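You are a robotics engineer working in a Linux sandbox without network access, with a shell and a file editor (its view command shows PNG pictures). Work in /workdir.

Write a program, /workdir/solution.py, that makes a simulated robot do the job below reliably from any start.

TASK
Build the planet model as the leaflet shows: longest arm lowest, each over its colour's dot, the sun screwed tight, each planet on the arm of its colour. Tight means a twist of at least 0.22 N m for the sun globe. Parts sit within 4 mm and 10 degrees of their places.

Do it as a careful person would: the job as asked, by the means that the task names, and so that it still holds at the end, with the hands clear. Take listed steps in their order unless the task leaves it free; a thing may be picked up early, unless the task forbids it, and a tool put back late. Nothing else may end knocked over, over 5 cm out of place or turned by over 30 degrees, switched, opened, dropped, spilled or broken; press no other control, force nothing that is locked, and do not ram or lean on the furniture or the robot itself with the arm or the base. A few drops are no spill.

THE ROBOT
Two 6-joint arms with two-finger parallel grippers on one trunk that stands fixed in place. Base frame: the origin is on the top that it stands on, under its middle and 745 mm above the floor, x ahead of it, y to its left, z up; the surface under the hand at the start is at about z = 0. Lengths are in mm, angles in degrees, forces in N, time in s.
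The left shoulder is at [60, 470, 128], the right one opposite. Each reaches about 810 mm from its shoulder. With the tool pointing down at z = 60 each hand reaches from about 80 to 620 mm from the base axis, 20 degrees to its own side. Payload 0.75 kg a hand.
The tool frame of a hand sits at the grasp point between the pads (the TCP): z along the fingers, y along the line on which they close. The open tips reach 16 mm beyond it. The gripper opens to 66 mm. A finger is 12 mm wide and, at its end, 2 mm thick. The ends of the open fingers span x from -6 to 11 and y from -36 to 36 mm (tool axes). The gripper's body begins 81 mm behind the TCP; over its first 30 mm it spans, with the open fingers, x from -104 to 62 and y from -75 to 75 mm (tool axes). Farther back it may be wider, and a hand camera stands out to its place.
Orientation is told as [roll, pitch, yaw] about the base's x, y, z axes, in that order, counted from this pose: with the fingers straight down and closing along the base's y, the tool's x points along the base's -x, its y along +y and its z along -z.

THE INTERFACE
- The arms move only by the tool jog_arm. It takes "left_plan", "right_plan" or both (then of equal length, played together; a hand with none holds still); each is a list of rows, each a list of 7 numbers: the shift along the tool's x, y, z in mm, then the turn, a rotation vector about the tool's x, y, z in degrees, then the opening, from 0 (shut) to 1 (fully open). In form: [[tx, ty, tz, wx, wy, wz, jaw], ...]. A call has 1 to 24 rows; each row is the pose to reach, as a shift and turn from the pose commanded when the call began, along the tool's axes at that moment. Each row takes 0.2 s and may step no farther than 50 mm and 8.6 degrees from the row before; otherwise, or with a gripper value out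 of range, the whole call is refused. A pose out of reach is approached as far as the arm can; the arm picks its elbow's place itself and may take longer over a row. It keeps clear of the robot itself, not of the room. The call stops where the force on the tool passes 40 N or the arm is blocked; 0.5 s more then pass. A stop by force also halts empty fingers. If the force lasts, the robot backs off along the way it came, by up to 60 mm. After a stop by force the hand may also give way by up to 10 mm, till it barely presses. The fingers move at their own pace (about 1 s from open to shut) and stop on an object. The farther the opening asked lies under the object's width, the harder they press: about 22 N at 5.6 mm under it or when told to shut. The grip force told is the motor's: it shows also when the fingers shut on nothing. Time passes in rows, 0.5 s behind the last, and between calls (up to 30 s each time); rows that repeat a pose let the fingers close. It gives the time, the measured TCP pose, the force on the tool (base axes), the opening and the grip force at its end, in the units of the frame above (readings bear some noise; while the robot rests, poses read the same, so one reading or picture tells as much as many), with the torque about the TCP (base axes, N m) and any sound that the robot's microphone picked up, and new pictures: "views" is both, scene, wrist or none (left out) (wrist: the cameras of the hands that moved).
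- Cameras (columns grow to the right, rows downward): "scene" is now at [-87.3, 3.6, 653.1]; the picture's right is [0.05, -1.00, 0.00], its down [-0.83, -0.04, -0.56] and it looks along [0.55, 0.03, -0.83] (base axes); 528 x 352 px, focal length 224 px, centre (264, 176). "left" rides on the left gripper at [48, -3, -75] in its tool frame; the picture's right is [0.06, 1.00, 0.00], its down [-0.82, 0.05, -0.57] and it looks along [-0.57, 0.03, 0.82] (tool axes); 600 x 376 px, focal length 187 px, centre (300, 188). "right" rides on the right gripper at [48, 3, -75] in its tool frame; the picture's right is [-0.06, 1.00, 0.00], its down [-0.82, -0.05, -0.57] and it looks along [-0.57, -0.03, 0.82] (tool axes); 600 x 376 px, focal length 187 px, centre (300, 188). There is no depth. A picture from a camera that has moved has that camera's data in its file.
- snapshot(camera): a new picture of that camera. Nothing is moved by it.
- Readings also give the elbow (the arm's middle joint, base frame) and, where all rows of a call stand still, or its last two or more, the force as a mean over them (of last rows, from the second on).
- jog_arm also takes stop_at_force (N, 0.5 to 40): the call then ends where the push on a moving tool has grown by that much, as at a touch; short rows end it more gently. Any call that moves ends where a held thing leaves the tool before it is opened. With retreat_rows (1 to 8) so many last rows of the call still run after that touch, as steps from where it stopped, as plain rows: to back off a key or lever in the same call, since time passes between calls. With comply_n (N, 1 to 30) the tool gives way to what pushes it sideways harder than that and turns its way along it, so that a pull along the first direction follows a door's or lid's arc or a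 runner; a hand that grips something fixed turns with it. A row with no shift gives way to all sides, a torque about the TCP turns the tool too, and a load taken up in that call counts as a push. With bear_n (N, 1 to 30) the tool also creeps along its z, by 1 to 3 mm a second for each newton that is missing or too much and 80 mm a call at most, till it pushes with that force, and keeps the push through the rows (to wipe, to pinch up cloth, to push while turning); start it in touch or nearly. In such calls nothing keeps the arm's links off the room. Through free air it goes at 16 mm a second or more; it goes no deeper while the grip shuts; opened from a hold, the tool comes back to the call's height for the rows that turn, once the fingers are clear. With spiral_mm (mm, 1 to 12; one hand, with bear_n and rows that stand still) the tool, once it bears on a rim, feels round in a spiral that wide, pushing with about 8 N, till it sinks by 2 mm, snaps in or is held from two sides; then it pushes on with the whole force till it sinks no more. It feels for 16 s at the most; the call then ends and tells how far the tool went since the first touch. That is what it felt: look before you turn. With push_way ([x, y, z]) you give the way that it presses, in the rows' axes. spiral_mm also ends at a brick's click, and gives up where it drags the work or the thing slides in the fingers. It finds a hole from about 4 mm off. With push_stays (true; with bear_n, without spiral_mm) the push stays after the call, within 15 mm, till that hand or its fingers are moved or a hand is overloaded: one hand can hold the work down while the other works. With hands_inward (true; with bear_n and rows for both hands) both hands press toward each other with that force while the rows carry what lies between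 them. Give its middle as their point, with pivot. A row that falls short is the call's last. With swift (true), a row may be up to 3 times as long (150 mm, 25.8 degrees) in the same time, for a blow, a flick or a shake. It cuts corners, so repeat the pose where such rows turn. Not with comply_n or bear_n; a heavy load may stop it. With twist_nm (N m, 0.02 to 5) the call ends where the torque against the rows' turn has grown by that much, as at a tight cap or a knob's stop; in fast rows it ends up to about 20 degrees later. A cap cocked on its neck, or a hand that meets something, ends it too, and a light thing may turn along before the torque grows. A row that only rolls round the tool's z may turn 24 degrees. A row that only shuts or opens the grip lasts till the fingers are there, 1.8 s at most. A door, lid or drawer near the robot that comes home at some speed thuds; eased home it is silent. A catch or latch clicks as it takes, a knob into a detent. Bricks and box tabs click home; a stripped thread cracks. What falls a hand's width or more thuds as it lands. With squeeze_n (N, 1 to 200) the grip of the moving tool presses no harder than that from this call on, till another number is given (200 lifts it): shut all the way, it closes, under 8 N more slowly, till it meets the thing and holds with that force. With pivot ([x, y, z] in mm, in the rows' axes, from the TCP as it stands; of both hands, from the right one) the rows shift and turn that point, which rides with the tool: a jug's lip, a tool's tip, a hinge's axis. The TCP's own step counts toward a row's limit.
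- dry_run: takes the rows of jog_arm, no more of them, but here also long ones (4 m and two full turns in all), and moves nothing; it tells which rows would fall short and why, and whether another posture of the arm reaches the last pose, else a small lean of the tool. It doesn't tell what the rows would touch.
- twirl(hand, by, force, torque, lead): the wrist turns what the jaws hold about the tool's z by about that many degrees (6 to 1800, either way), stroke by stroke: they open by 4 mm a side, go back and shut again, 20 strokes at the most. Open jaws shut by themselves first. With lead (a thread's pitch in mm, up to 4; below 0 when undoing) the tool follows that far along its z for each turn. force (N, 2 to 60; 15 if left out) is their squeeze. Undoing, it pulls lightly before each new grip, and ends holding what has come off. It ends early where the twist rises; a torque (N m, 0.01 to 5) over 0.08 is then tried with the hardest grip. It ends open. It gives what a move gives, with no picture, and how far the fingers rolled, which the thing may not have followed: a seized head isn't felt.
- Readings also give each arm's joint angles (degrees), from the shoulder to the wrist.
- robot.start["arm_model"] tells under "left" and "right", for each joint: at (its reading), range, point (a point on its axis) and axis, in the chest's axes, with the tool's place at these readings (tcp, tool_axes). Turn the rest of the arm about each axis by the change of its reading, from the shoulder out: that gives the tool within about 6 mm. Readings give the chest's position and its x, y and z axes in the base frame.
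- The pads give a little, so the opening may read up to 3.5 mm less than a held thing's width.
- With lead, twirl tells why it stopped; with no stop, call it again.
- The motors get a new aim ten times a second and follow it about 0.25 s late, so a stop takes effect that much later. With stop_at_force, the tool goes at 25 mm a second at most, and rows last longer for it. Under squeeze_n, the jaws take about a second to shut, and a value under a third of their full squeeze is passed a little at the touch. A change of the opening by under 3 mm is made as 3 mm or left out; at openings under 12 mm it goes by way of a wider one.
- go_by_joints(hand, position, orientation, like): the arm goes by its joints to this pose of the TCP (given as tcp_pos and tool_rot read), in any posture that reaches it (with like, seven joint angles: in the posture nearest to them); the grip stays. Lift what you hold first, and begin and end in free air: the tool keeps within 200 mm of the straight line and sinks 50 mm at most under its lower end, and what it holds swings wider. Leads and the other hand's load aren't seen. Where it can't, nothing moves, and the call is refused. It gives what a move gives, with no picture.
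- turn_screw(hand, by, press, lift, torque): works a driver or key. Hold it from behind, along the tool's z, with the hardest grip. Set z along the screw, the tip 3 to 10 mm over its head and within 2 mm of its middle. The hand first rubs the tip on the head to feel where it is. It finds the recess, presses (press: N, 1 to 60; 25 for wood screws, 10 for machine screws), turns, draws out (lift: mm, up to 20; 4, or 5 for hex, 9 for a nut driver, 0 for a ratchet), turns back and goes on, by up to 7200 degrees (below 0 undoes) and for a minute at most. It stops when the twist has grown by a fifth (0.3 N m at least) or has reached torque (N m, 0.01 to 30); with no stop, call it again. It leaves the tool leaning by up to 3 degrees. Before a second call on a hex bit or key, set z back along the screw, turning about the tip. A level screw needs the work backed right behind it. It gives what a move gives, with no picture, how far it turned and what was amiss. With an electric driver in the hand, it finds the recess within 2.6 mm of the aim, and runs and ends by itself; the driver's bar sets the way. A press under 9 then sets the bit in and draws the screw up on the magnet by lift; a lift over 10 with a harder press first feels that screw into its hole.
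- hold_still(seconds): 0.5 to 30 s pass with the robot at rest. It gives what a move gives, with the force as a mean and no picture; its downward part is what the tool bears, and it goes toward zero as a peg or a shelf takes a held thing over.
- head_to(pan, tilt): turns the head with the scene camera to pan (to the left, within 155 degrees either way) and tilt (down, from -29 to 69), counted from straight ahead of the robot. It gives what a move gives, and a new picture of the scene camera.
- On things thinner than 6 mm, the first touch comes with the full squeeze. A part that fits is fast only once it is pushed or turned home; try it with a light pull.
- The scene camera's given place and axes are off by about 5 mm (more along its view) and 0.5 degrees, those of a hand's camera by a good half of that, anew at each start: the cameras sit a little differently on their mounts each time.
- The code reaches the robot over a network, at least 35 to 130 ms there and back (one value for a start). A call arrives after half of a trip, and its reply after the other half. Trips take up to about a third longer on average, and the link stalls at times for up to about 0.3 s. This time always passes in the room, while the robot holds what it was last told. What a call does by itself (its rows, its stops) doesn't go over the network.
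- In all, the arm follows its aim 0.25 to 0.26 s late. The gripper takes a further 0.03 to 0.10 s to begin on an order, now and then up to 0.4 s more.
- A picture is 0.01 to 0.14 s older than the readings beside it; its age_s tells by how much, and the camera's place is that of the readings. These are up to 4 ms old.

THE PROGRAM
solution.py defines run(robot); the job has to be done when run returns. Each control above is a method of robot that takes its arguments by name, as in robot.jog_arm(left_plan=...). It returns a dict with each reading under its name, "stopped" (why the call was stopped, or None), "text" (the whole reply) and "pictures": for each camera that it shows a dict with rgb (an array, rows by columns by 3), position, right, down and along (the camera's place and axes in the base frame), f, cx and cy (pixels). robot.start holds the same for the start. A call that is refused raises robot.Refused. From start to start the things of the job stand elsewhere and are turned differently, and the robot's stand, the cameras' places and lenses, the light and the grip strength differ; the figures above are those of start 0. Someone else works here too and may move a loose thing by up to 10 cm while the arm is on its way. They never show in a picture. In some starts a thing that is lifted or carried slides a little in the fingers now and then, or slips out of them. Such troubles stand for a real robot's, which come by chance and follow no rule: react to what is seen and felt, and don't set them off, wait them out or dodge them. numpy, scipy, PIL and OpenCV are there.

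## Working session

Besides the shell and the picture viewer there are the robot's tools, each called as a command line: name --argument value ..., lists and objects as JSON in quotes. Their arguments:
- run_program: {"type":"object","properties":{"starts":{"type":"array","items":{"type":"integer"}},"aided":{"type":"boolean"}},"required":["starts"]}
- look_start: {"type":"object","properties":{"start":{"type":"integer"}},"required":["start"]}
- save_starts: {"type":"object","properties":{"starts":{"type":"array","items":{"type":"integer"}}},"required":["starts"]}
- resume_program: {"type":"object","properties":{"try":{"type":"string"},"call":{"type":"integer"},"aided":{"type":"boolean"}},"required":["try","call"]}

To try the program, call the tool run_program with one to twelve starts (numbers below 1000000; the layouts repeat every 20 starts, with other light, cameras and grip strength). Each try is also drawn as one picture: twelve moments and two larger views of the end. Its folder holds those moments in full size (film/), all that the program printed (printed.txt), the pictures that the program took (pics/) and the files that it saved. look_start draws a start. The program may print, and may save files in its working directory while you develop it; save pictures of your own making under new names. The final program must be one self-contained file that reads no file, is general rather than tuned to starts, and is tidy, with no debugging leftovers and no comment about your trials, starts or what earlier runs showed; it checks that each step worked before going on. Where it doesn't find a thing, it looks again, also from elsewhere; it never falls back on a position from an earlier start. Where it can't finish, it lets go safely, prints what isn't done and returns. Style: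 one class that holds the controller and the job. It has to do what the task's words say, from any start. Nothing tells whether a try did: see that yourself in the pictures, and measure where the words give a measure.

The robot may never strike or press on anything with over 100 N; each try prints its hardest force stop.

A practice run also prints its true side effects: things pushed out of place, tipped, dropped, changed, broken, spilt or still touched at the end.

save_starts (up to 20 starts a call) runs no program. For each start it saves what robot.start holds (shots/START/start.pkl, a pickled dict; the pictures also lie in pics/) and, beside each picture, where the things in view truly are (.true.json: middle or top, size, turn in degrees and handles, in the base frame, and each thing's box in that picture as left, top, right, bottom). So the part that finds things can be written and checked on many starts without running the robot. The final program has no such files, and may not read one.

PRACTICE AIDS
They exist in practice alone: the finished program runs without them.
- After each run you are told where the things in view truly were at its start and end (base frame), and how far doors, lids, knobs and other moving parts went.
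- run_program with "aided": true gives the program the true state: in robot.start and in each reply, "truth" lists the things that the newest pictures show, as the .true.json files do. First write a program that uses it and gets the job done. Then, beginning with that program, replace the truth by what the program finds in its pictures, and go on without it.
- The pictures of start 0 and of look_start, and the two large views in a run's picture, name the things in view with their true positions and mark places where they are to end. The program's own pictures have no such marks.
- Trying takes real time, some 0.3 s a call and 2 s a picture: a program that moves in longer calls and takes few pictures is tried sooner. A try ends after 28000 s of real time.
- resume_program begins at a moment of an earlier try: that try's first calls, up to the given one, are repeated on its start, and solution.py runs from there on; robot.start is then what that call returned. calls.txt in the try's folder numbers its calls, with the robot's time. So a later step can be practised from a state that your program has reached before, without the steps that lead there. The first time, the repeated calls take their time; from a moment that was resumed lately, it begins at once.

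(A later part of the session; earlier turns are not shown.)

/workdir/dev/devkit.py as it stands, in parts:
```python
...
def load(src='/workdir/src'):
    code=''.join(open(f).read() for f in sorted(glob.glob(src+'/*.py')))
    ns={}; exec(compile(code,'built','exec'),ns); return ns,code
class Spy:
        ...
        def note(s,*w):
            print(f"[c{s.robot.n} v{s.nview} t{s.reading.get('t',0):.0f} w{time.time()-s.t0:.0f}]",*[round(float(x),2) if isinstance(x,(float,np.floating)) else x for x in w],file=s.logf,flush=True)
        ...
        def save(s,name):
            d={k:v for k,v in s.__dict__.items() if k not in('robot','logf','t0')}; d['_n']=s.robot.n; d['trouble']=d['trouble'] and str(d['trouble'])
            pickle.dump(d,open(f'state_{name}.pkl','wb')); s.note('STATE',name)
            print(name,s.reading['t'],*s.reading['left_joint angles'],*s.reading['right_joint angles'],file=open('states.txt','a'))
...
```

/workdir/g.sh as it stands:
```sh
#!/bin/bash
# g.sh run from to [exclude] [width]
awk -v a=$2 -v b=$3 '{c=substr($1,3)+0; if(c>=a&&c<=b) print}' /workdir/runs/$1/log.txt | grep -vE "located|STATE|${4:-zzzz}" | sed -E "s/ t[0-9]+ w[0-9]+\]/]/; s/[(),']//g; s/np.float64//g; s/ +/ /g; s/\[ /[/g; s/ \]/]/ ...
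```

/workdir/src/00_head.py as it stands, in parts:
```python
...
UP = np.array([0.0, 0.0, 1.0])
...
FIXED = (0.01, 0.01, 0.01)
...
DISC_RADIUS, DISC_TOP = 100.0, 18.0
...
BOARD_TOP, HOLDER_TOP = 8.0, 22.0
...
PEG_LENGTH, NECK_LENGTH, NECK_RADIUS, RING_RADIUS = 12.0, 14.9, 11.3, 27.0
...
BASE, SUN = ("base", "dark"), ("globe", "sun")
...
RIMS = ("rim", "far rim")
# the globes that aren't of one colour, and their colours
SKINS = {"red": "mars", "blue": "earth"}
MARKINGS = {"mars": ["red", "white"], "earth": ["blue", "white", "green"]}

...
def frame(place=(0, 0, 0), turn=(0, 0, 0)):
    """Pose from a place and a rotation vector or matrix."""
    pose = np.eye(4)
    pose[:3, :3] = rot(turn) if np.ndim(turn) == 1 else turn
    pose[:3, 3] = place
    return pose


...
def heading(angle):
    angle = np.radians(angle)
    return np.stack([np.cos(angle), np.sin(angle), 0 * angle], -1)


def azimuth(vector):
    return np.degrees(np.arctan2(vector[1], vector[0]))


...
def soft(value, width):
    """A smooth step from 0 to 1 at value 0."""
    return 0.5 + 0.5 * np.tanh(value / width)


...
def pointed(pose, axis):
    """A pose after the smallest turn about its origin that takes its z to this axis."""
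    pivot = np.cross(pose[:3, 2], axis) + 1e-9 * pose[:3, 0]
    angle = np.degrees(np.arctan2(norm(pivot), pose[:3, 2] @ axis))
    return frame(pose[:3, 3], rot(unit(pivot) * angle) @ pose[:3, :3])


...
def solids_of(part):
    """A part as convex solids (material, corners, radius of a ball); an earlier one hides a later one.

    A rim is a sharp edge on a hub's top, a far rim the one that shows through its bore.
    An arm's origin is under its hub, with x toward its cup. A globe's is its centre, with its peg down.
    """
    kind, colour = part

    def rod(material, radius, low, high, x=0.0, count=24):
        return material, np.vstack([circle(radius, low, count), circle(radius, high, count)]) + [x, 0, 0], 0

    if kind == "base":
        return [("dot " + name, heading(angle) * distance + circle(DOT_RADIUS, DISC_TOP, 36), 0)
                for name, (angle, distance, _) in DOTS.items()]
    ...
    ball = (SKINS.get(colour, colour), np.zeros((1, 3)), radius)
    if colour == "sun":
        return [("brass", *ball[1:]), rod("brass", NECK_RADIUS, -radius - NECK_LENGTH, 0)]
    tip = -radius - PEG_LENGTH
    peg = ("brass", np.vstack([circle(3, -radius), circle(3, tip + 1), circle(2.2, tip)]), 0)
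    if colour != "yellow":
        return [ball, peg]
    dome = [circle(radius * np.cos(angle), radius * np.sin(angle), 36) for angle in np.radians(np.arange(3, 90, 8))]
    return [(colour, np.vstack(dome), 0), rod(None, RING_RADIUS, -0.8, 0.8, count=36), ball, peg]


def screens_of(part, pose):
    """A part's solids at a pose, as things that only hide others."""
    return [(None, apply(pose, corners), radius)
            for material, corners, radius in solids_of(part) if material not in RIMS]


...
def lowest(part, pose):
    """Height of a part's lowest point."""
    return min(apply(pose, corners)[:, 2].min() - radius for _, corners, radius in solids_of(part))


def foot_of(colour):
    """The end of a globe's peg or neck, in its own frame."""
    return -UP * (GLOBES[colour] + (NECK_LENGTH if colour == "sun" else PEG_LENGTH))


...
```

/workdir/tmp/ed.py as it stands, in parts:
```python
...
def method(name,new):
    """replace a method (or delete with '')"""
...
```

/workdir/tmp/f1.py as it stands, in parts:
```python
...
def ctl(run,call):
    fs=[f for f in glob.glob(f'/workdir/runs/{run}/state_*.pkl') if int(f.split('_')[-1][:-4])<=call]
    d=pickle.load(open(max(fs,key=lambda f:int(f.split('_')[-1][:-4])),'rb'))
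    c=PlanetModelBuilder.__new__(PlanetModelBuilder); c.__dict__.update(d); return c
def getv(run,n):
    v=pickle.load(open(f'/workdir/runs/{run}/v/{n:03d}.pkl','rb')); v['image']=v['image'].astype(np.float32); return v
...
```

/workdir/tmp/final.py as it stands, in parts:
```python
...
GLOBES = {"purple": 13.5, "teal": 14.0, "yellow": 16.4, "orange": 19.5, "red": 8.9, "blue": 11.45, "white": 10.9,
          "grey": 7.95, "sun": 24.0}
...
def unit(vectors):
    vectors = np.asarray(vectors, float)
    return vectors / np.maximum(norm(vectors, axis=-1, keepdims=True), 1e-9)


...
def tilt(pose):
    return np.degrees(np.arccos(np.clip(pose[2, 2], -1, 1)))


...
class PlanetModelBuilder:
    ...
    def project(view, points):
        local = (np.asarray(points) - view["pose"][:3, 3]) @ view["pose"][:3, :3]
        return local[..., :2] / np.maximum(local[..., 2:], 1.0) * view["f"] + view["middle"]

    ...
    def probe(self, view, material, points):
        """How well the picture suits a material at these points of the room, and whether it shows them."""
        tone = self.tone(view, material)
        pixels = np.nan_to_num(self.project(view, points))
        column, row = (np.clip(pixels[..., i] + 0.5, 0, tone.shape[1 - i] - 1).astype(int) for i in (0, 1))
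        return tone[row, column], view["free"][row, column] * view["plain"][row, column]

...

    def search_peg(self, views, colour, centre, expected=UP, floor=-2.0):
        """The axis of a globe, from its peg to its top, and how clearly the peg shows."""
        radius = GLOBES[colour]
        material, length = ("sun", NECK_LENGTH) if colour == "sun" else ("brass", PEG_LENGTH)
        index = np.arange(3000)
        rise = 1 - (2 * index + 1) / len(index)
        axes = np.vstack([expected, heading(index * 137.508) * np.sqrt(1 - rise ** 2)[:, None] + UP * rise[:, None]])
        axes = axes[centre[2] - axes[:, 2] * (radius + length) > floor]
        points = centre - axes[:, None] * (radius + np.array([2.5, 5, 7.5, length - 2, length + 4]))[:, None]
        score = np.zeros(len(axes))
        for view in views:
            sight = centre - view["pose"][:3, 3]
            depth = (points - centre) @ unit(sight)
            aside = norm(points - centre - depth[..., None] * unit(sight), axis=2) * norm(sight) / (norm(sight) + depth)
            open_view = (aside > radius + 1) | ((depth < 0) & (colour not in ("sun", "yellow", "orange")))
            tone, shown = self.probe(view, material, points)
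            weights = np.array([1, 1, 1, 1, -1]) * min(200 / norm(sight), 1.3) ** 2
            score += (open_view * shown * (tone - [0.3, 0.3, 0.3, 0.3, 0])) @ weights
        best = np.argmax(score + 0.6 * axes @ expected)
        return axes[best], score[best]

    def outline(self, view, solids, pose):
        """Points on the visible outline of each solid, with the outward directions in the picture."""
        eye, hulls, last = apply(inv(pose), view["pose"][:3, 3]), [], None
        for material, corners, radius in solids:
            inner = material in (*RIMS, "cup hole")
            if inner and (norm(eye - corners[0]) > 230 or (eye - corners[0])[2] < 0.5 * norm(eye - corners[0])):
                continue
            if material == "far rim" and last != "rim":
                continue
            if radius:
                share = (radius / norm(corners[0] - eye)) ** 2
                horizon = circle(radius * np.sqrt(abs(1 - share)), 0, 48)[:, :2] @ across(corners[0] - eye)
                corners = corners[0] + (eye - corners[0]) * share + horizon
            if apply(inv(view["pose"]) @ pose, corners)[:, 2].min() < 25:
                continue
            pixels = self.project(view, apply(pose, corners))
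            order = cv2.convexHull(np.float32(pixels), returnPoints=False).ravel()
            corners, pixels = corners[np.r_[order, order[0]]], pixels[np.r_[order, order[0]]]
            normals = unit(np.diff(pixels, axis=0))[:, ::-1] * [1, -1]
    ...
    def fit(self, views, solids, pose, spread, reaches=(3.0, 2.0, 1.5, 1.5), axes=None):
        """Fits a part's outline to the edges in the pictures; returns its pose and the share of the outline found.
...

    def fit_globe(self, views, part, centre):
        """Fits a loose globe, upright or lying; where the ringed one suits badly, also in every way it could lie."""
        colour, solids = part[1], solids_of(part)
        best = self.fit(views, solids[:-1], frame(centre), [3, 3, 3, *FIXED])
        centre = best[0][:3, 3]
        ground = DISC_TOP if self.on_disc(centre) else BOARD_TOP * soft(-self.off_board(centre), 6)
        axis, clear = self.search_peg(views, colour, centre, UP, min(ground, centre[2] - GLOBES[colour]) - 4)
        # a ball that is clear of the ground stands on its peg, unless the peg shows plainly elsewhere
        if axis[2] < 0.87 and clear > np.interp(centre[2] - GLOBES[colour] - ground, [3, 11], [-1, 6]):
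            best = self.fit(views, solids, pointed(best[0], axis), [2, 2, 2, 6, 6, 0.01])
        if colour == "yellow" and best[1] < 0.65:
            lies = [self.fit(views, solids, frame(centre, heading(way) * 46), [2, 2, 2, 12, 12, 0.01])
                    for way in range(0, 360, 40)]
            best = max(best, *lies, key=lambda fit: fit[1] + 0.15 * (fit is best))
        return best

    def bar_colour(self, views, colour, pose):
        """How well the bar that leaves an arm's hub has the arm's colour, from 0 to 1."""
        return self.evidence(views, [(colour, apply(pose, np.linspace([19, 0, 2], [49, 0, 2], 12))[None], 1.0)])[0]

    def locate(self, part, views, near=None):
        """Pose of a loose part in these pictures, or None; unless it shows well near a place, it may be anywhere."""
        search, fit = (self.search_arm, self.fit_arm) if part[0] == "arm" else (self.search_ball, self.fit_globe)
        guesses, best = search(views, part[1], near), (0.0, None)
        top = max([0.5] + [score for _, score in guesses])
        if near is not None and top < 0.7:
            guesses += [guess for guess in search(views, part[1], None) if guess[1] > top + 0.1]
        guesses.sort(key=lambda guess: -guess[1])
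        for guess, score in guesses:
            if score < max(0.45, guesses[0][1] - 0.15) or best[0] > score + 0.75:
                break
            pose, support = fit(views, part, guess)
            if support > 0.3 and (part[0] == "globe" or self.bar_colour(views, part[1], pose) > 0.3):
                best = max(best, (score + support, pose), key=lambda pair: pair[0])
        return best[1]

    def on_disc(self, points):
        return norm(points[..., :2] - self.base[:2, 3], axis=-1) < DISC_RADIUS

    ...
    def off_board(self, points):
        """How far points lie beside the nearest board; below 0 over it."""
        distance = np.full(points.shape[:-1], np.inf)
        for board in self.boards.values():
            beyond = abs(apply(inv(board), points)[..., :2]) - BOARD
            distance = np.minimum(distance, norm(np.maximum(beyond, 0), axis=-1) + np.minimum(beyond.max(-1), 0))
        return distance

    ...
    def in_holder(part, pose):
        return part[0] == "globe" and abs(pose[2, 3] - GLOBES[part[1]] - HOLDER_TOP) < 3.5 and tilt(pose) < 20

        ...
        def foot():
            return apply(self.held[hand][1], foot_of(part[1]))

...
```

```bash
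cd /workdir && ./g.sh 072_start2046 423 622 "base |socket|at grip|gripped" 130 | sed -E 's/(pick globe [a-z]+) \[[^]]*\] \[[^]]*\]/\1/' ; grep -E "^(1329|1355|1371) " runs/072_start2046/texts.txt | cut -c1-420
```

```text
[c427 v103] peg sun [-0.04 0.98 0.17] 5.34 -2.07 0.0
[c429 v104] pick globe sun [459.68 -122.62 21.84] 0.59 78.92
[c436 v104] lift 1 3.0 [0. 0. 16.]
[c439 v105] foot True 0.69 0.02
[c439 v105] held globe sun [0.09 0.12 5.39] [-0.86 -0.15 0.49] -81.87 0.65 45.9 0
[c441 v106] foot False 0.87 0.87
[c441 v106] held globe sun [0.02 0.09 5.34] [-0.86 -0.15 0.49] -81.84 0.61 45.9 0
[c444 v106] put down globe sun [138.95 -190.91 23.1] 74.55
[c450 v108] peg sun [-0.89 0.45 -0.09] 5.67 -0.05 0.0
[c455 v109] pick globe sun [139.96 -192.57 23.9] 0.63 102.66
[c459 v109] lift 1 3.0 [0. 0. 16.]
[c462 v110] foot True 0.72 0.51
[c462 v110] held globe sun [1.97 0.16 6.45] [-0.92 0.24 -0.32] -72.27 0.72 45.9 0
[c465 v111] foot False 0.9 0.9
[c465 v111] held globe sun [1.95 0.15 6.43] [-0.93 0.24 -0.29] -74.81 0.72 45.9 0
[c468 v111] put down globe sun [441.67 -432.69 22.29] 68.54
[c475 v113] peg sun [0.7 -0.72 0.02] 4.86 -1.33 0.0
[c477 v114] pick globe sun [443.9 -432.04 22.57] 0.58 94.51
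[c485 v114] lift 1 3.0 [0. 0. 16.]
[c488 v115] foot True 0.53 0.13
[c488 v115] held globe sun [2.69 -0.06 7.43] [-0.92 -0.35 -0.18] 120.38 0.7 45.1 0
[c489 v116] foot True 0.53 0.53
[c489 v116] held globe sun [2.71 -0.05 7.45] [-0.89 -0.36 -0.28] 126.82 0.61 45.1 0
[c492 v116] put down globe sun [379.03 -433.39 29.67] 54.94
[c498 v118] peg sun [0.61 -0.75 0.25] 3.88 -1.09 0.0
[c500 v119] pick globe sun [380.55 -433.09 22.7] 0.79 72.99
[c505 v119] lift 1 3.0 [0. 0. 16.]
[c508 v120] foot False 0.85 0.85
[c508 v120] held globe sun [2.4 -0.01 7.05] [-0.58 0.01 -0.82] 124.5 0.75 46.2 0
[c511 v120] DROP globe sun [275.8 -27.44 199.94]
[c511 v120] TROUBLE dropped on purpose
[c517 v122] peg sun [-0.69 -0.64 0.34] 0.86 -1.22 0.0
[c520 v124] peg sun [-0.93 -0.27 0.27] 3.22 -1.35 0.0
[c525 v125] pick globe sun [359.37 -103.2 22.65] 0.69 70.81
[c534 v125] lift 49 -5.8 [-21.65 12.5 8.]
[c537 v126] foot True 0.38 0.38
[c537 v126] held globe sun [1.57 -0.12 6.78] [0.58 0.68 -0.44] -108.5 0.87 45.6 0
[c541 v127] foot True 0.41 0.41
[c541 v127] held globe sun [1.6 -0.02 6.8] [0.59 0.68 -0.44] -108.57 0.88 45.6 0
[c544 v127] put down globe sun [121.46 -129.12 25.13] 63.79
[c552 v129] peg sun [-0.92 -0.32 0.23] 3.54 -0.15 0.0
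[c558 v130] pick globe sun [122.48 -128.91 22.89] 0.65 84.54
[c567 v130] lift 1 3.0 [0. 0. 16.]
[c570 v131] foot True 0.57 0.01
[c570 v131] held globe sun [2.22 -0. 6.72] [-0.47 0.19 -0.86] 19.4 0.8 46.4 0
[c573 v131] DROP globe sun [252.62 -90.09 199.94]
[c573 v131] TROUBLE dropped on purpose
[c578 v133] TROUBLE the sun isnt where it was
[c587 v139] peg sun [0.22 0.54 0.81] 0.0 3.7 0.0
[c587 v139] peg grey [0.13 -0.03 0.99] 0.65 18.43 8.0
[c587 v139] peg white [0. 0. 1.] 0.0 20.55 7.74
[c587 v139] peg blue [-0.07 0.18 0.98] -0.0 20.23 8.0
[c587 v139] peg red [0.11 0.1 0.99] 0.45 18.96 8.0
[c587 v139] peg orange [-0.62 0.72 -0.3] 2.47 -2.54 0.04
[c587 v139] peg yellow [-0.08 -0.01 1.] -0.01 23.23 8.0
[c587 v139] peg teal [0.03 0. 1.] -0.0 20.24 6.1
[c587 v139] peg purple [-0.34 -0.05 0.94] -0.0 18.51 7.97
[c594 v141] peg sun [0.17 0.97 0.17] 4.15 0.2 0.0
[c599 v142] pick globe sun [25.71 -333.02 24.41] 0.79 81.81
[c607 v142] lift 1 3.0 [0. 0. 16.]
[c610 v143] foot True 0.46 0.19
[c610 v143] held globe sun [2.27 0.25 6.78] [-0.43 -0.33 -0.84] -85.45 0.72 45.6 0
[c613 v144] foot False 0.82 0.82
[c613 v144] held globe sun [-0.74 -0.07 7.07] [-0.39 -0.4 -0.83] -83.44 0.62 44.3 0
[c616 v145] foot False 0.74 0.74
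[c616 v145] held globe sun [-0.76 -0.04 7.06] [-0.39 -0.4 -0.83] -83.42 0.61 44.3 0
[c619 v146] try 0.0 0 -0.4 0.48 -6.68 -6.81
[c622 v147] mounted globe sun [-0.29 -0.17 -1.53] 0.74
1329 go_by_joints stops so far: 2, the hardest at 50 N
1355 go_by_joints stops so far: 3, the hardest at 50 N
1371 go_by_joints stops so far: 4, the hardest at 50 N
```

```bash
cd /workdir && ./g.sh 072_start2046 1556 1730 "base |socket|at grip" 130 | sed -E 's/(pick globe [a-z]+) \[[^]]*\] \[[^]]*\]/\1/'
```

```text
[c1560 v431] peg yellow [-0.43 -0.52 0.73] -0.0 8.5 7.99
[c1563 v433] peg yellow [0.13 -0.78 0.61] 0.4 10.2 7.99
[c1566 v434] pick globe yellow [216.11 -174.08 26.32] 0.65 44.83
[c1574 v434] gripped globe yellow 35.1 54.0 25.1
[c1574 v434] lift 1 3.0 [0. 0. 16.]
[c1577 v435] foot True 0.31 0.0
[c1577 v435] held globe yellow [0.62 1.2 4.96] [0.68 -0.71 0.15] -144.68 0.27 35.1 0
[c1578 v436] held globe yellow [0.62 1.2 4.96] [0.68 -0.71 0.15] -144.68 0.19 34.8 1
[c1581 v436] put down globe yellow [345.07 -433.05 25.68] 73.97
[c1587 v438] peg yellow [0.46 -0.36 -0.81] 2.37 1.6 0.0
[c1589 v439] pick globe yellow [344.47 -433.31 21.86] 0.88 154.85
[c1597 v439] gripped globe yellow 37.8 54.0 25.5
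[c1597 v439] lift 1 3.0 [0. 0. 16.]
[c1600 v440] foot True 0.0 0.0
[c1600 v440] held globe yellow [2.02 0. 7.12] [-0.42 0. 0.91] 53.67 0.86 37.8 1
[c1602 v441] foot True 0.0 0.0
[c1602 v441] held globe yellow [2.02 0. 7.12] [-0.42 0. 0.91] 53.67 0.57 37.8 2
[c1605 v441] put down globe yellow [152.82 -270.14 25.51] 109.3
[c1614 v443] peg yellow [0.54 -0.26 -0.8] 4.23 1.17 0.0
[c1618 v444] pick globe yellow [130.23 -249.74 18.04] 0.72 28.67
[c1628 v444] gripped globe yellow 52.7 54.0 25.1
[c1628 v444] lift 1 3.0 [0. 0. 16.]
[c1631 v445] foot True 0.55 0.0
[c1631 v445] held globe yellow [4.48 0.02 6.2] [0.83 0.06 0.55] -137.84 0.8 52.7 0
[c1632 v446] foot False 0.79 0.79
[c1632 v446] held globe yellow [4.58 0.07 6.25] [0.84 0.06 0.54] -137.55 0.49 52.7 0
[c1635 v446] put down globe yellow [424.99 -420.21 26.88] 97.06
[c1641 v448] peg yellow [-0.04 0.37 -0.93] 2.17 4.39 0.0
[c1643 v449] pick globe yellow [420.94 -461.32 21.66] 0.91 163.51
[c1653 v449] gripped globe yellow 40.0 54.0 25.4
[c1653 v449] lift 1 3.0 [0. 0. 16.]
[c1656 v450] foot True 0.0 0.0
[c1656 v450] held globe yellow [2.58 0. 7.7] [-0.28 0.01 0.96] -106.22 0.89 40.0 1
[c1657 v451] foot True 0.0 0.0
[c1657 v451] held globe yellow [2.58 0. 7.7] [-0.28 0.01 0.96] -106.22 0.58 40.0 2
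[c1660 v451] put down globe yellow [151.36 -269.28 24.22] 117.6
[c1669 v453] peg yellow [-0.56 0.21 0.8] 1.12 8.68 0.0
[c1675 v454] TROUBLE the yellow globe is no longer where it was
[c1684 v456] peg yellow [-0.58 -0.59 0.56] 0.76 6.26 0.0
[c1688 v457] pick globe yellow [118.34 -262.51 17.93] 0.7 29.38
[c1694 v457] gripped globe yellow 51.6 54.0 24.2
[c1694 v457] lift 1 3.0 [0. 0. 16.]
[c1697 v458] foot True 0.53 0.09
[c1697 v458] held globe yellow [2.09 -0.04 7.06] [0.81 0.11 0.58] -170.92 0.66 51.6 0
[c1699 v459] foot False 0.64 0.64
[c1699 v459] held globe yellow [3.93 0.07 5.2] [0.84 0.12 0.53] -170.61 0.44 51.6 0
[c1702 v459] put down globe yellow [135.71 -209.8 19.69] 126.88
[c1708 v461] peg yellow [-0.54 -0.3 -0.79] 5.49 1.34 0.0
[c1711 v462] pick globe yellow [137.66 -207.42 18.23] 0.72 30.65
[c1719 v462] gripped globe yellow 52.4 54.0 24.7
[c1719 v462] lift 1 3.0 [0. 0. 16.]
[c1722 v463] foot True 0.49 0.0
[c1722 v463] held globe yellow [2.73 0.01 5.68] [0.87 -0.02 0.49] -45.58 0.87 52.4 0
[c1723 v464] foot False 0.68 0.68
[c1723 v464] held globe yellow [2.78 0.03 5.72] [0.85 -0.02 0.53] -43.09 0.47 52.4 0
[c1726 v464] put down globe yellow [425.9 -417.22 29.08] 86.98
```

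```bash
cd /workdir && cat > tmp/ds.py <<'E'
import sys; sys.path.insert(0,'/workdir/tmp')
from f2 import *
import f1; globals().update(f1.ns)
import re,os
NM={'sun':'sun','grey':'mercury','white':'venus','blue':'earth','red':'mars','orange':'jupiter','yellow':'saturn','teal':'uranus','purple':'neptune'}
def build():
  out=[]
  for run in sorted(os.listdir('/workdir/runs')):
    if run<'040' or not os.path.exists(f'runs/{run}/log.txt') or not glob.glob(f'runs/{run}/state_*.pkl'): continue
    L=open(f'runs/{run}/log.txt').read().split('\n')
    for i,l in enumerate(L):
        m=re.match(r"\[c(\d+) v(\d+).*\] pick \('globe', '(\w+)'\) \[([^\]]*)\]",l)
        if not m: continue
        try: v=getv(run,int(m[2])); c=ctl(run,int(m[1]))
        except Exception: continue
        tr=[t for t in v['truth'] or [] if NM[m[3]] in t['name'].lower()]
        pos=np.array(m[4].split(),float)
        held=next((x for x in L[i:i+9] if 'held (' in x),None); foot=next((x for x in L[i:i+9] if '] foot' in x),None); ax=None
        if held and foot and float(foot.split('foot')[1].split()[1])>0.5:
            ax=v['tool'][:3,:3]@np.array(re.findall(r'\[([^\]]*)\]',held)[2].split(),float); ax=unit(ax)
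        nv=int(re.match(r"\[c\d+ v(\d+)",next((x for x in L[i::-1] if 'STATE' in x),'[c0 v%d'%(int(m[2])-3)))[1])
        out.append(dict(run=run,call=int(m[1]),views=[n for n in (int(m[2])-2,int(m[2])-1) if n>nv],col=m[3],pos=pos,est=float(l.split()[-1]),tilt=tr[0]['tilt'] if tr else None,centre=tr[0]['centre'] if tr else None,axis=ax))
  return out
if __name__=='__main__':
  D=build(); pickle.dump(D,open('tmp/ds.pkl','wb')); print(len(D),sum(d['est']>20 or (d['tilt'] or 0)>20 for d in D))
  o=Image.new('RGB',(1500,750)); k=0
  for d in D:
    if d['col']=='yellow' and d['est']>20 and k<18:
        print(d['run'][:3],d['call'],d['est'],d['tilt'],d['pos'],d['centre']); c=ctl(d['run'],d['call'])
        for n in d['views']:
            v=getv(d['run'],n); x,y=c.project(v,d['pos']); o.paste(Image.fromarray(np.uint8(255*(v['image']/255)**.7)).crop((x-45,y-45,x+45,y+45)).resize((250,250),Image.LANCZOS),(k%6*250,k//6*250)); k+=1
  o.save('tmp/out.png')
E
python tmp/ds.py; grep TROUBLE runs/072_start2046/log.txt | grep "left hand" | cut -c1-400
```

```text
469 152
046 760 46.34 49 [ 316.91 -123.41   20.51] [324.0, -132.0, 17.0]
046 781 47.46 48 [ 140.5  -192.7    21.79] [148.0, -211.0, 17.0]
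069 1486 57.72 61 [ 269.72 -148.59   25.47] [263.0, -150.0, 21.0]
069 1507 78.64 90 [ 138.1  -203.91   29.2 ] [134.0, -204.0, 27.0]
072 1566 44.83 146 [ 215.84 -174.2    26.61] [209.0, -172.0, 29.0]
072 1589 154.85 146 [ 343.98 -433.25   22.02] [334.0, -429.0, 21.0]
072 1618 28.67 146 [ 130.28 -249.82   17.9 ] [121.0, -243.0, 21.0]
072 1643 163.51 146 [ 420.76 -461.36   21.73] [411.0, -461.0, 21.0]
072 1688 29.38 146 [ 118.25 -262.62   18.21] [109.0, -256.0, 21.0]
[c1329 v387 t2540 w1799] TROUBLE the left hand was stopped: stopped in row 7 (left hand): the force on the tool passed its limit at 50 N (the readings are from after the stop); the commanded pose is now the measured one
[c1355 v392 t2587 w1855] TROUBLE the left hand was stopped: stopped in row 7 (left hand): the force on the tool passed its limit at 44 N (the readings are from after the stop); the commanded pose is now the measured one
[c1371 v395 t2614 w1897] TROUBLE the left hand was stopped: stopped in row 6 (left hand): the force on the tool passed its limit at 46 N (the readings are from after the stop); the commanded pose is now the measured one
```

View /workdir/tmp/out.png

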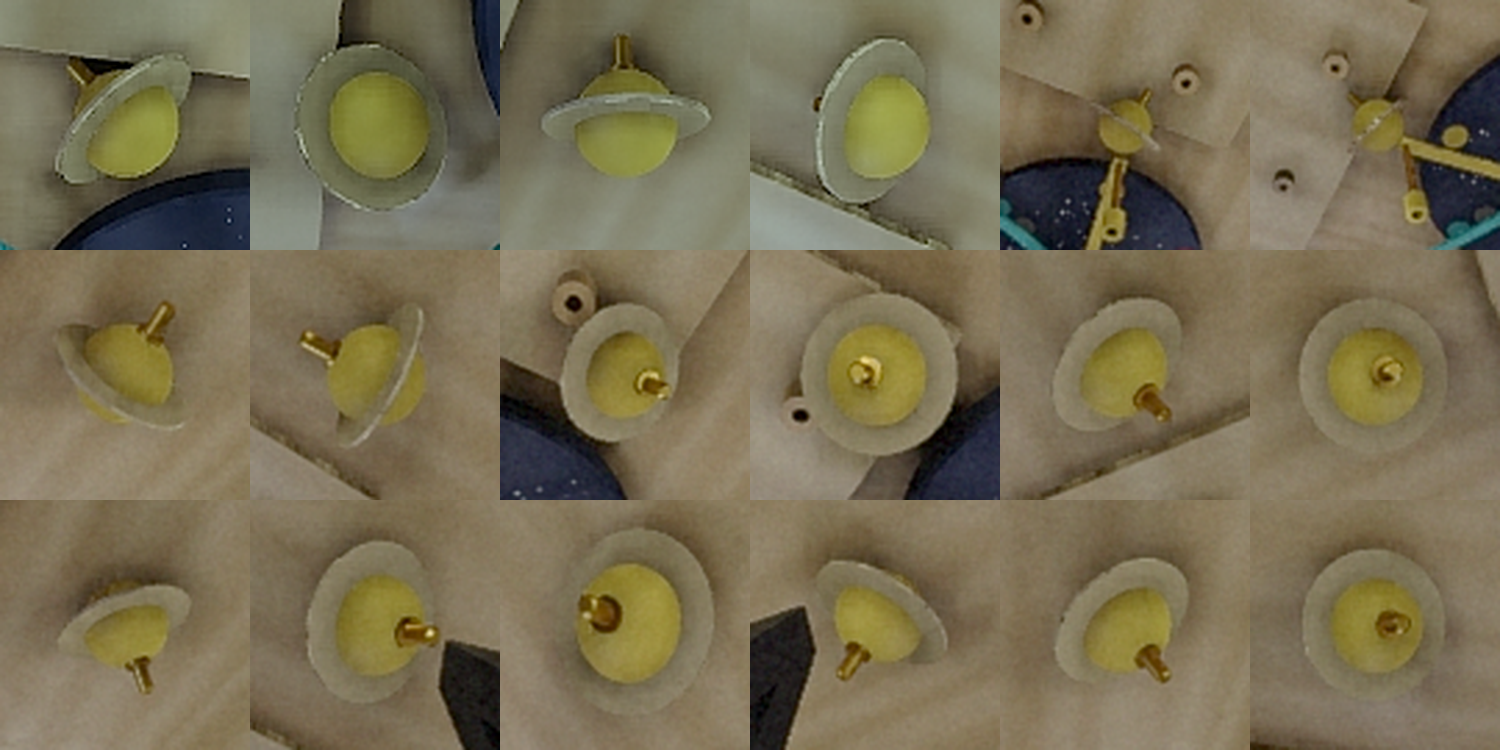

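```bash
cd /workdir && grep -n "def tone" -A38 src/20_camera.py; grep -n "def probe" -A8 src/*.py; nproc; cat > tmp/ev.py <<'E'
import sys; sys.path.insert(0,'/workdir/tmp')
from ds import *
import f1; globals().update(f1.ns)
from multiprocessing import Pool
D=pickle.load(open('tmp/ds.pkl','rb'))
def one(d):
    try:
        c=ctl(d['run'],d['call']); c.note=lambda *a:None; c.held={}; vs=[getv(d['run'],n) for n in d['views']]
        if not vs: return None
        return c.locate(('globe',d['col']),vs,d['pos'])
    except FileNotFoundError: return None
if __name__=='__main__':
    sel=[d for d in D if (d['est']>20 or (d['tilt'] or 0)>20)!=(sys.argv[1]=='up')]
    if len(sys.argv)>3: sel=[d for d in sel if d['col'] in sys.argv[3:]]
    with Pool(4) as p: R=p.map(one,sel)
    pickle.dump(list(zip(sel,R)),open(f'tmp/ev_{sys.argv[2]}.pkl','wb'))
    for col in GLOBES:
        rows=[(d,p) for d,p in zip(sel,R) if d['col']==col and p is not None]
        if not rows: continue
        if sys.argv[1]=='up': print(col,len(rows),[(d['run'][:3],d['call'],round(tilt(p))) for d,p in rows if tilt(p)>6]); continue
        e=[round(tilt(p)-d['tilt']) for d,p in rows if d['tilt'] is not None]
        a=[round(np.degrees(np.arccos(np.clip(p[:3,2]@d['axis'],-1,1)))) for d,p in rows if d['axis'] is not None]
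        print(col,len(rows),'/',sum(d['col']==col for d in sel),'tilt err',e,'axis vs held',a)
E
time OMP_NUM_THREADS=1 python tmp/ev.py lying old
```

```text
src/30_parts.py:68:    def probe(self, view, material, points):
src/30_parts.py-69-        """How well the picture suits a material at these points of the room, and whether it shows them."""
src/30_parts.py-70-        tone = self.tone(view, material)
src/30_parts.py-71-        pixels = np.nan_to_num(self.project(view, points))
src/30_parts.py-72-        column, row = (np.clip(pixels[..., i] + 0.5, 0, tone.shape[1 - i] - 1).astype(int) for i in (0, 1))
src/30_parts.py-73-        return tone[row, column], view["free"][row, column] * view["plain"][row, column]
src/30_parts.py-74-
src/30_parts.py-75-    def evidence(self, views, groups):
src/30_parts.py-76-        """Mean support for each of many guesses; a group is (material, points by guess, weight)."""
2
purple 3 / 3 tilt err [2, -66, -2] axis vs held [1, 2]
teal 13 / 13 tilt err [0, -1, -1, 1, -2, 0, 0, 0, -6, 0, -5, -4, -4] axis vs held [1, 1, 2, 2, 4, 3, 2, 3]
yellow 19 / 19 tilt err [-3, -1, -3, -5, -101, 8, -117, 14, -117, 12, -116, -114, 5, -115, -118, -117, 11, -108, -116] axis vs held [1, 9, 2, 164, 160, 19, 159]
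orange 21 / 21 tilt err [35, 1, -1, 0, 75, 0, -1, -5, 29, 2, 5, -4, -2, 0, -13, -1, 1, -2, -1, -3, -1] axis vs held [4, 2, 3, 2, 3, 4, 3, 10, 3, 5, 2, 13, 3, 2, 2]
red 14 / 14 tilt err [-12, -13, 15, -3, -12, -8, 13, -6, -9, -13, 5, -5, -12, -12] axis vs held [12, 8, 19, 1, 10, 3, 5, 9, 9, 9, 3, 9, 10]
blue 16 / 16 tilt err [1, 2, -8, 3, -6, 0, 1, 2, -2, -5, -2, -10, -2, -4, 2, -5] axis vs held [0, 2, 6, 0, 1, 5, 2, 4, 4, 6, 2, 0, 4]
white 6 / 6 tilt err [4, 2, 1, -7, 1, -5] axis vs held [11, 2, 2, 4, 2, 4]
grey 12 / 12 tilt err [] axis vs held [3, 13, 4, 12, 3, 9, 2, 12, 11]
sun 48 / 48 tilt err [1, -27] axis vs held [4, 6, 1, 2, 9, 5, 10, 0, 7, 0, 1, 1, 10, 6, 9, 41, 7, 0, 1, 14, 11, 16, 4, 9, 1, 1, 1, 1, 10, 4, 17, 14, 34, 25, 2, 17]
real	0m10.180s
user	0m18.206s
sys	0m1.217s
```

```bash
cd /workdir && sed -n 1,66p src/30_parts.py
```

```text
    # ------------------------------------------------------------------ finding the parts

    def prepare(self, view):
        """Adds to a hand's picture its colour measures and the mask of what the fingers leave free."""
        if "free" in view:
            return
        light = (cv2.GaussianBlur(view["image"], (0, 0), 0.5) + 6) / np.float32(self.white[view["camera"]] + 6)
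        logs = np.log(light)
        view["measures"] = logs.mean(2), logs[..., 0] - logs[..., 1], logs[..., 2] - logs[..., 1]
        # contrasts as the eye sees them, to choose an edge, and in linear light, to place it
        opponents = np.float32([[1, 0.5, 0.2], [-1, 0.5, 0.2], [0, -1, 0.2]])
        linear = cv2.GaussianBlur((view["image"] / np.float32(self.white[view["camera"]])) ** 2, (0, 0), 0.5)
        view["contrasts"] = np.dstack([light @ opponents, linear @ opponents])
        view["tones"], (view["free"], view["plain"]) = {}, np.ones((2, *light.shape[:2]), np.float32)
        for side in (-1, 1):
            for piece in (FINGER[:2], FINGER[1:]):
                corners = [[x, side * (view["width"] / 2 + y), z]
                           for z, *spans in piece for x in spans[:2] for y in spans[2:]]
                hull = cv2.convexHull(np.float32(self.project(view, apply(view["tool"], corners))))
                cv2.fillConvexPoly(view["free"], np.int32(hull), 0.0)
        for dot in self.dot_places():
            corners = apply(self.base, dot + circle(DOT_RADIUS + 3))
            if apply(inv(view["pose"]), corners)[:, 2].min() > 20:
                cv2.fillConvexPoly(view["plain"], np.int32(self.project(view, corners)), 0.0)
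        view["free"] = cv2.erode(view["free"], np.ones((5, 5)), borderValue=0)

    def tone(self, view, material):
        """For each pixel, how well its colour suits a material, from 0 to 1."""
        self.prepare(view)
        if material not in view["tones"]:
            view["tones"][material] = np.float32(self.match_colour(view, material))
        return view["tones"][material]

    def match_colour(self, view, material):
        bright, red, blue = view["measures"]
        strength = np.hypot(red, blue)
        if material in HUES:
            hue, spread, least = HUES[material]
            off = wrap(np.degrees(np.arctan2(blue, red)) - hue) / spread
            lit = soft(bright + (2.5 if material == "brass" else 2.1), 0.2)
            tone = np.exp(-0.25 * off ** 4 / (1 + 0.25 * off ** 2)) * soft(strength - least, 0.12) * lit
            return cv2.morphologyEx(np.float32(tone), cv2.MORPH_CLOSE, np.ones((5, 5)))
        if material in MARKINGS:
            tone, *markings = (self.tone(view, colour) for colour in MARKINGS[material])
            for marking in markings:
                tone = np.maximum(tone, cv2.dilate(tone, np.ones((9, 9))) * marking)
            return cv2.morphologyEx(tone, cv2.MORPH_CLOSE, np.ones((5, 5)))
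        if material == "shaded grey":
            return np.maximum(self.tone(view, "grey"), soft(-1.3 - bright, 0.2) * soft(0.3 - strength, 0.05))
        if material.startswith("dot "):
            tone = self.tone(view, material[4:]) if material[4:] in HUES else soft(0.3 - strength, 0.1)
            return soft(bright + 1.3, 0.2) * tone
        if material == "cup hole":
            return soft(cv2.dilate(bright, np.ones((7, 7))) - bright - 0.5, 0.2)
        if material == "holder hole":
            around = cv2.morphologyEx(bright, cv2.MORPH_CLOSE, cv2.getStructuringElement(cv2.MORPH_ELLIPSE, (9, 9)))
            wooden = soft(around + 1.0, 0.15) * soft(cv2.blur(red - blue, (11, 11)) - 0.2, 0.08)
            return soft(around - bright - 0.55, 0.15) * wooden
        # white and grey are told from pale wood by being bluer than the wood around them
        paler = blue - 0.35 * bright
        wood = np.float32((abs(paler + 0.16) < 0.13) & (bright > -0.9) & (red > 0.03) & (red < 0.25))
        paler -= (cv2.blur(paler * wood, (41, 41)) - 0.16 * 0.05) / (cv2.blur(wood, (41, 41)) + 0.05)
        neutral = soft(0.19 - strength, 0.04)
        if material == "white":
            return neutral * soft(bright + 0.5, 0.12) * soft(paler - 0.07, 0.03)
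        return neutral * soft(-0.3 - bright, 0.1) * soft(bright + 1.6, 0.2) * soft(paler - 0.2, 0.06)
```

```bash
cd /workdir && cat > tmp/e73.py <<'E'
import sys; sys.path.insert(0,'/workdir/tmp'); from ed import *
method('search_peg','''
    def peg_evidence(self, views, colour, centre, axes):
        """How clearly a globe's peg shows in the pictures, for each of these axes from its peg to its top."""
        radius, score = GLOBES[colour], np.zeros(len(axes))
        material, length = ("sun", NECK_LENGTH) if colour == "sun" else ("brass", PEG_LENGTH)
        points = centre - axes[:, None] * (radius + np.array([2.5, 5, 7.5, length - 2, length + 4]))[:, None]
        for view in views:
            sight = centre - view["pose"][:3, 3]
            depth = (points - centre) @ unit(sight)
            aside = norm(points - centre - depth[..., None] * unit(sight), axis=2) * norm(sight) / (norm(sight) + depth)
            open_view = (aside > radius + 1) | ((depth < 0) & (colour not in ("sun", "yellow", "orange")))
            tone, shown = self.probe(view, material, points)
            weights = np.array([1, 1, 1, 1, -1]) * min(200 / norm(sight), 1.3) ** 2
            score += (open_view * shown * (tone - [0.3, 0.3, 0.3, 0.3, 0])) @ weights
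        return score

    def search_peg(self, views, colour, centre, expected=UP, floor=-2.0):
        """The axis of a globe, from its peg to its top, and how clearly the peg shows."""
        index = np.arange(3000)
        rise = 1 - (2 * index + 1) / len(index)
        axes = np.vstack([expected, heading(index * 137.508) * np.sqrt(1 - rise ** 2)[:, None] + UP * rise[:, None]])
        axes = axes[centre[2] + axes[:, 2] * foot_of(colour)[2] > floor]
        score = self.peg_evidence(views, colour, centre, axes)
        best = np.argmax(score + 0.6 * axes @ expected)
        return axes[best], score[best]
''')
method('fit_globe','''
    def fit_globe(self, views, part, centre):
        """Fits a loose globe, upright or lying."""
        colour, solids = part[1], solids_of(part)
        best = self.fit(views, solids[:-1], frame(centre), [3, 3, 3, *FIXED])
        centre = best[0][:3, 3]
        ground = DISC_TOP if self.on_disc(centre) else BOARD_TOP * soft(-self.off_board(centre), 6)
        axis, clear = self.search_peg(views, colour, centre, UP, min(ground, centre[2] - GLOBES[colour]) - 4)
        self.note("peg", colour, axis, clear, centre[2] - GLOBES[colour], ground)
        # a ball that is clear of the ground stands on its peg, unless the peg shows plainly elsewhere
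        if axis[2] < 0.87 and clear > np.interp(centre[2] - GLOBES[colour] - ground, [3, 11], [-1, 6]):
            best = self.fit(views, solids, pointed(best[0], axis), [2, 2, 2, 6, 6, 0.01])
            if part == SUN:
                return self.fit_neck(views, best[0]), best[1]
        if colour == "yellow" and (best[1] < 0.65 or not self.in_holder(part, best[0])):
            return self.fit_ringed(views, part, best, ground)
        return best

    def fit_neck(self, views, pose):
        """The lying sun's pose, turned to suit its neck in the pictures."""
        solids, way = screens_of(SUN, np.eye(4))[:-1] + solids_of(SUN)[-1:], azimuth(pose[:3, 2]) + 90
        guesses = [frame(pose[:3, 3], heading(way + turn) * lie) for turn in (0, -15, 15) for lie in range(54, 127, 12)]
        fits = [self.fit(views, solids, guess, [*FIXED, 6, 6, 6], (4, 2, 1.5, 1.2)) for guess in [pose, *guesses]]
        return max(fits, key=lambda fit: fit[1] - 0.002 * abs(tilt(fit[0]) - 78))[0]

    def fit_ringed(self, views, part, first, ground):
        """Betters a first fit of the ringed globe by trying every way it could lie; its peg tells which side is up."""
        ball, centre = solids_of(part)[:-1], first[0][:3, 3]
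        guesses = [frame(centre, heading(way) * lie) for lie in (40, 75) for way in range(0, 360, 40)]
        fits = [self.fit(views, ball, guess, [3, 3, 3, 12, 12, 0.01], (4, 3, 2, 1.5)) for guess in [first[0], *guesses]]
        upright = self.in_holder(part, first[0])
        pose, support = max(first, *fits, key=lambda fit: fit[1] + 0.15 * (fit is first and upright))
        axes = np.array([pose[:3, 2], -pose[:3, 2]])
        sunk = np.array([max(0, ground - 2 - lowest(part, pointed(pose, axis))) for axis in axes])
        score = self.peg_evidence(views, part[1], pose[:3, 3], axes) + 0.6 * axes[:, 2] - sunk
        self.note("ringed", tilt(pose), support, sunk, score)
        return pose @ frame(turn=[180 * score.argmax(), 0, 0]), support
''')
sub('30','''            if radius:
                share =''','''            if material == "dome":
                corners = corners * [1, 1, np.sign(eye[2])]
            if radius:
                share =''')
sub('00','return [(colour, np.vstack(dome), 0)','return [("dome", np.vstack(dome), 0)')
sub('00','''# the globes that aren't of one colour, and their colours
SKINS = {"red": "mars", "blue": "earth"}
MARKINGS = {"mars": ["red", "white"], "earth": ["blue", "white", "green"]}''','''# the globes that aren't of one colour, and the colours of such materials
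SKINS = {"red": "mars", "blue": "earth"}
MARKINGS = {"mars": ["red", "white"], "earth": ["blue", "white", "green"], "dome": ["yellow"]}''')
sub('00','''    A rim is a sharp edge on a hub's top, a far rim the one that shows through its bore.
''','''    A rim is a sharp edge on a hub's top, a far rim the one that shows through its bore.
    The dome is that half of the ringed globe which faces the camera.
''')
E
python tmp/e73.py; grep -n "def pointed" -A8 src/00_head.py; time OMP_NUM_THREADS=1 python tmp/ev.py lying new yellow sun; OMP_NUM_THREADS=1 python tmp/ev.py up newup yellow sun
```

```text
150:def pointed(pose, axis):
151-    """A pose after the smallest turn about its origin that takes its z to this axis."""
152-    pivot = np.cross(pose[:3, 2], axis) + 1e-9 * pose[:3, 0]
153-    angle = np.degrees(np.arctan2(norm(pivot), pose[:3, 2] @ axis))
154-    return frame(pose[:3, 3], rot(unit(pivot) * angle) @ pose[:3, :3])
155-
156-
157-def swung(pose, view):
158-    """A globe's pose with its foot swung far toward and away from a camera, and a little to the sides."""
yellow 19 / 19 tilt err [-2, -1, 85, -1, 8, 4, 5, 4, 6, 5, 2, 1, 5, 1, 6, 5, 4, 7, 4] axis vs held [1, 97, 1, 16, 21, 19, 22]
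sun 48 / 48 tilt err [1, 0] axis vs held [5, 1, 1, 1, 1, 23, 1, 0, 1, 1, 1, 1, 1, 22, 1, 4, 6, 0, 1, 1, 1, 2, 19, 1, 1, 1, 11, 1, 1, 3, 3, 2, 0, 6, 2, 0]
yellow 38 []
sun 27 []
real	0m10.854s
user	0m20.071s
sys	0m0.454s
```

```bash
cd /workdir && cat > tmp/ev2.py <<'E'
import sys; sys.path.insert(0,'/workdir/tmp')
from ds import *
import f1; globals().update(f1.ns)
old={(d['run'],d['call']):p for d,p in pickle.load(open('tmp/ev_old.pkl','rb'))}
for d,p in pickle.load(open('tmp/ev_new.pkl','rb')):
    o=old[d['run'],d['call']]
    if d['col']=='sun':
        if d['axis'] is None or p[:3,2]@d['axis']<0.99: print(d['run'],d['call'],'new',round(tilt(p)),round(azimuth(p[:3,2])),'old',round(tilt(o)),round(azimuth(o[:3,2])),'held',None if d['axis'] is None else (round(np.degrees(np.arccos(d['axis'][2]))),round(azimuth(d['axis']))),d['tilt'])
    elif d['run']<'072' or d['call']<1650:
        c=ctl(d['run'],d['call']); c.note=lambda *a: print('   ',*[np.round(x,2) if not isinstance(x,(str,tuple)) else x for x in a]); c.held={}; print(d['run'],d['call'],d['tilt']); c.locate(('globe','yellow'),[getv(d['run'],n) for n in d['views']],d['pos'])
print(sorted(round(tilt(p)) for d,p in pickle.load(open('tmp/ev_new.pkl','rb')) if d['col']=='sun'))
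E
python tmp/ev2.py
```

```text
044_start39 423 new 90 -82 old 103 -76 held None None
045_start46 422 new 114 82 old 86 95 held None None
045_start46 444 new 70 87 old 90 94 held (93, 89) None
046_start166 453 new 114 82 old 87 95 held None 114
046_start166 476 new 71 86 old 88 90 held (93, 88) None
046_start167 434 new 70 98 old 56 93 held None None
046_start171 463 new 72 20 old 71 30 held None None
046_start173 760 49
    peg yellow [-0.67  0.47  0.58] 3.8 3.11 0.03
    ringed 46.59 0.89 [0 0] [ 3.13 -1.31]
    located ('globe', 'yellow') 0.87 0.89 [ 316.92 -123.35   20.58] 46.59
046_start173 781 48
    peg yellow [-0.37  0.71  0.6 ] 4.26 5.4 0.0
    ringed 47.48 0.88 [0 0] [ 3.79 -3.2 ]
    located ('globe', 'yellow') 0.88 0.88 [ 140.49 -192.71   21.79] 47.48
046_start178 529 new 71 -104 old 69 -99 held None None
046_start178 541 new 71 -104 old 73 -90 held None None
046_start178 555 new 71 -104 old 70 -97 held None None
046_start178 568 new 71 -104 old 69 -90 held None None
064_start2046 429 new 114 82 old 80 92 held None None
064_start2046 453 new 71 91 old 91 97 held (91, 93) None
068_start2046 535 new 90 2 old 91 13 held (90, 13) None
069_start2046 1486 61
    peg yellow [0.23 0.69 0.68] 1.83 8.76 4.04
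    ringed 34.18 0.8 [2.09 0.  ] [-1.59 -0.5 ]
    located ('globe', 'yellow') 0.81 0.8 [ 269.56 -148.13   24.68] 145.82
069_start2046 1507 90
    peg yellow [-0.22  0.97  0.12] 6.56 10.79 0.0
    ringed 88.64 0.82 [0 0] [ 6.61 -2.13]
    located ('globe', 'yellow') 0.88 0.82 [ 138.26 -203.67   29.11] 88.64
072_start2046 525 new 71 -152 old 71 -152 held None None
072_start2046 599 new 68 70 old 82 76 held None None
072_start2046 1566 146
    peg yellow [ 0.13 -0.78  0.61] 0.4 10.18 7.99
    ringed 26.19 0.9 [6.32 0.  ] [-5.78 -0.54]
    located ('globe', 'yellow') 0.95 0.9 [ 216.06 -174.06   26.12] 153.81
072_start2046 1589 146
    peg yellow [ 0.46 -0.36 -0.81] 2.37 1.53 0.0
    ringed 149.66 0.92 [0.   5.81] [ 1.06 -5.3 ]
    located ('globe', 'yellow') 0.94 0.92 [ 346.05 -434.35   17.8 ] 149.66
072_start2046 1618 146
    peg yellow [ 0.54 -0.26 -0.8 ] 4.22 0.97 0.0
    ringed 151.2 0.88 [0.  6.3] [ 2.73 -6.15]
    located ('globe', 'yellow') 0.87 0.88 [ 130.41 -249.8    17.65] 151.2
072_start2046 1643 146
    peg yellow [-0.21  0.61 -0.76] 2.81 0.75 0.0
    ringed 150.13 0.91 [0.   6.13] [ 1.6  -6.09]
    located ('globe', 'yellow') 0.9 0.91 [ 420.78 -459.91   17.59] 150.13
[68, 70, 70, 70, 70, 70, 71, 71, 71, 71, 71, 71, 71, 71, 71, 71, 71, 71, 71, 71, 71, 72, 72, 72, 72, 72, 72, 72, 72, 72, 72, 72, 73, 73, 73, 89, 89, 90, 90, 90, 93, 93, 93, 95, 113, 114, 114, 114]
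```

```bash
cd /workdir && cat > tmp/e74.py <<'E'
import sys; sys.path.insert(0,'/workdir/tmp'); from ed import *
sub('30','fit[1] - 0.002 * abs(tilt(fit[0]) - 78)','fit[1] - 0.002 * abs(tilt(fit[0]) - 70)')
method('fit_ringed','''
    def fit_ringed(self, views, part, first, ground):
        """Betters a first fit of the ringed globe by trying every way it could lie; its peg tells which side is up."""
        def merit(fit):
            pose, support = fit
            peg = self.peg_evidence(views, part[1], pose[:3, 3], pose[None, :3, 2])[0]
            sunk = max(0, ground - 2 - lowest(part, pose))
            return support + 0.04 * (peg + 0.6 * pose[2, 2] - sunk) + 0.15 * (fit is first and self.in_holder(part, pose))

        fits, centre = [first], first[0][:3, 3]
        for guess in [first[0]] + [frame(centre, heading(way) * lie) for lie in (40, 75) for way in range(0, 360, 40)]:
            pose, support = self.fit(views, solids_of(part)[:-1], guess, [3, 3, 3, 12, 12, 0.01], (4, 3, 2, 1.5))
            fits += [(pose, support), (pose @ frame(turn=[180, 0, 0]), support)]
        self.note("ringed", sorted({(round(tilt(fit[0])), round(merit(fit), 2)) for fit in fits}, key=lambda a: -a[1])[:6])
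        return max(fits, key=merit)
''')
E
python tmp/e74.py; OMP_NUM_THREADS=1 python tmp/ev.py lying new yellow sun; OMP_NUM_THREADS=1 python tmp/ev.py up newup yellow; python tmp/ev2.py | grep -A9 "069_start2046 1486" | tr -s ' \n' ' '; ./g.sh 072_start2046 1305 1400 "base |socket|peg" 130 | sed -E 's/(pick globe [a-z]+) \[[^]]*\] \[[^]]*\]/\1/'
```

```text
yellow 19 / 19 tilt err [-2, -1, 85, -1, 8, 4, 5, 4, 5, 5, 2, 1, 3, 1, 7, 5, 4, 7, 4] axis vs held [1, 97, 1, 16, 20, 17, 22]
sun 48 / 48 tilt err [0, 0] axis vs held [5, 1, 1, 1, 1, 23, 1, 0, 1, 1, 1, 1, 1, 23, 1, 4, 6, 0, 1, 1, 1, 2, 19, 1, 1, 1, 11, 1, 1, 3, 3, 2, 0, 7, 2, 0]
yellow 38 []
069_start2046 1486 61 peg yellow [0.23 0.69 0.68] 1.83 8.76 4.04 ringed [[146. 0.78] [160. 0.77] [ 58. 0.76] [150. 0.76] [ 34. 0.74] [ 58. 0.74]] located ('globe', 'yellow') 0.81 0.8 [ 269.56 -148.13 24.68] 145.82 069_start2046 1507 90 [c1312 v385] pick globe orange [105.77 36.65 19.26] 0.72 65.98
[c1321 v385] at grip [-0.07 0.05 -0.73]
[c1322 v385] gripped globe orange 36.7 39.0 24.8
[c1322 v385] lift 49 -12.47 [10.39 -6. 25.]
[c1325 v386] foot True 0.29 0.29
[c1325 v386] held globe orange [1.9 0. 6.28] [0.95 0.19 -0.25] 86.39 0.86 36.7 1
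[c1326 v387] foot True 0.23 0.23
[c1326 v387] held globe orange [1.9 0. 6.28] [0.95 0.19 -0.25] 86.39 0.7 36.7 2
[c1329 v387] TROUBLE the left hand was stopped: stopped in row 7 left hand: the force on the tool passed its limit at 50 N the rea
[c1331 v388] foot True 0.23 0.23
[c1331 v388] held globe orange [1.9 0. 6.28] [0.95 0.19 -0.25] 86.39 0.69 36.7 3
[c1334 v389] foot True 0.23 0.23
[c1334 v389] held globe orange [1.9 0. 6.28] [0.95 0.19 -0.25] 86.39 0.84 36.7 4
[c1337 v389] put down globe orange [283.07 240.91 20.95] 64.98
[c1347 v392] pick globe orange [285.55 237.26 20.33] 0.8 64.12
[c1355 v392] TROUBLE the left hand was stopped: stopped in row 7 left hand: the force on the tool passed its limit at 44 N the rea
[c1363 v395] pick globe orange [285.53 237.07 19.76] 0.76 63.08
[c1371 v395] TROUBLE the left hand was stopped: stopped in row 6 left hand: the force on the tool passed its limit at 46 N the rea
[c1380 v398] pick globe orange [284.87 236.99 20.8] 0.74 62.52
[c1389 v398] at grip [-0.07 -0.04 -0.61]
[c1390 v398] gripped globe orange 37.8 39.0 25.4
[c1390 v398] lift 1 3.0 [0. 0. 16.]
[c1393 v399] foot False 0.75 0.75
[c1393 v399] held globe orange [2.37 -0.03 6.62] [-0.82 -0.25 -0.52] -125.64 0.9 37.8 0
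[c1396 v400] held globe orange [2.37 -0.03 6.62] [-0.82 -0.25 -0.52] -125.64 0.19 37.8 1
[c1396 v400] TROUBLE the bases dots dont show
[c1397 v401] foot False 0.72 0.72
[c1397 v401] held globe orange [2.42 -0.01 6.54] [-0.8 -0.26 -0.54] -126.52 0.26 37.8 0
```

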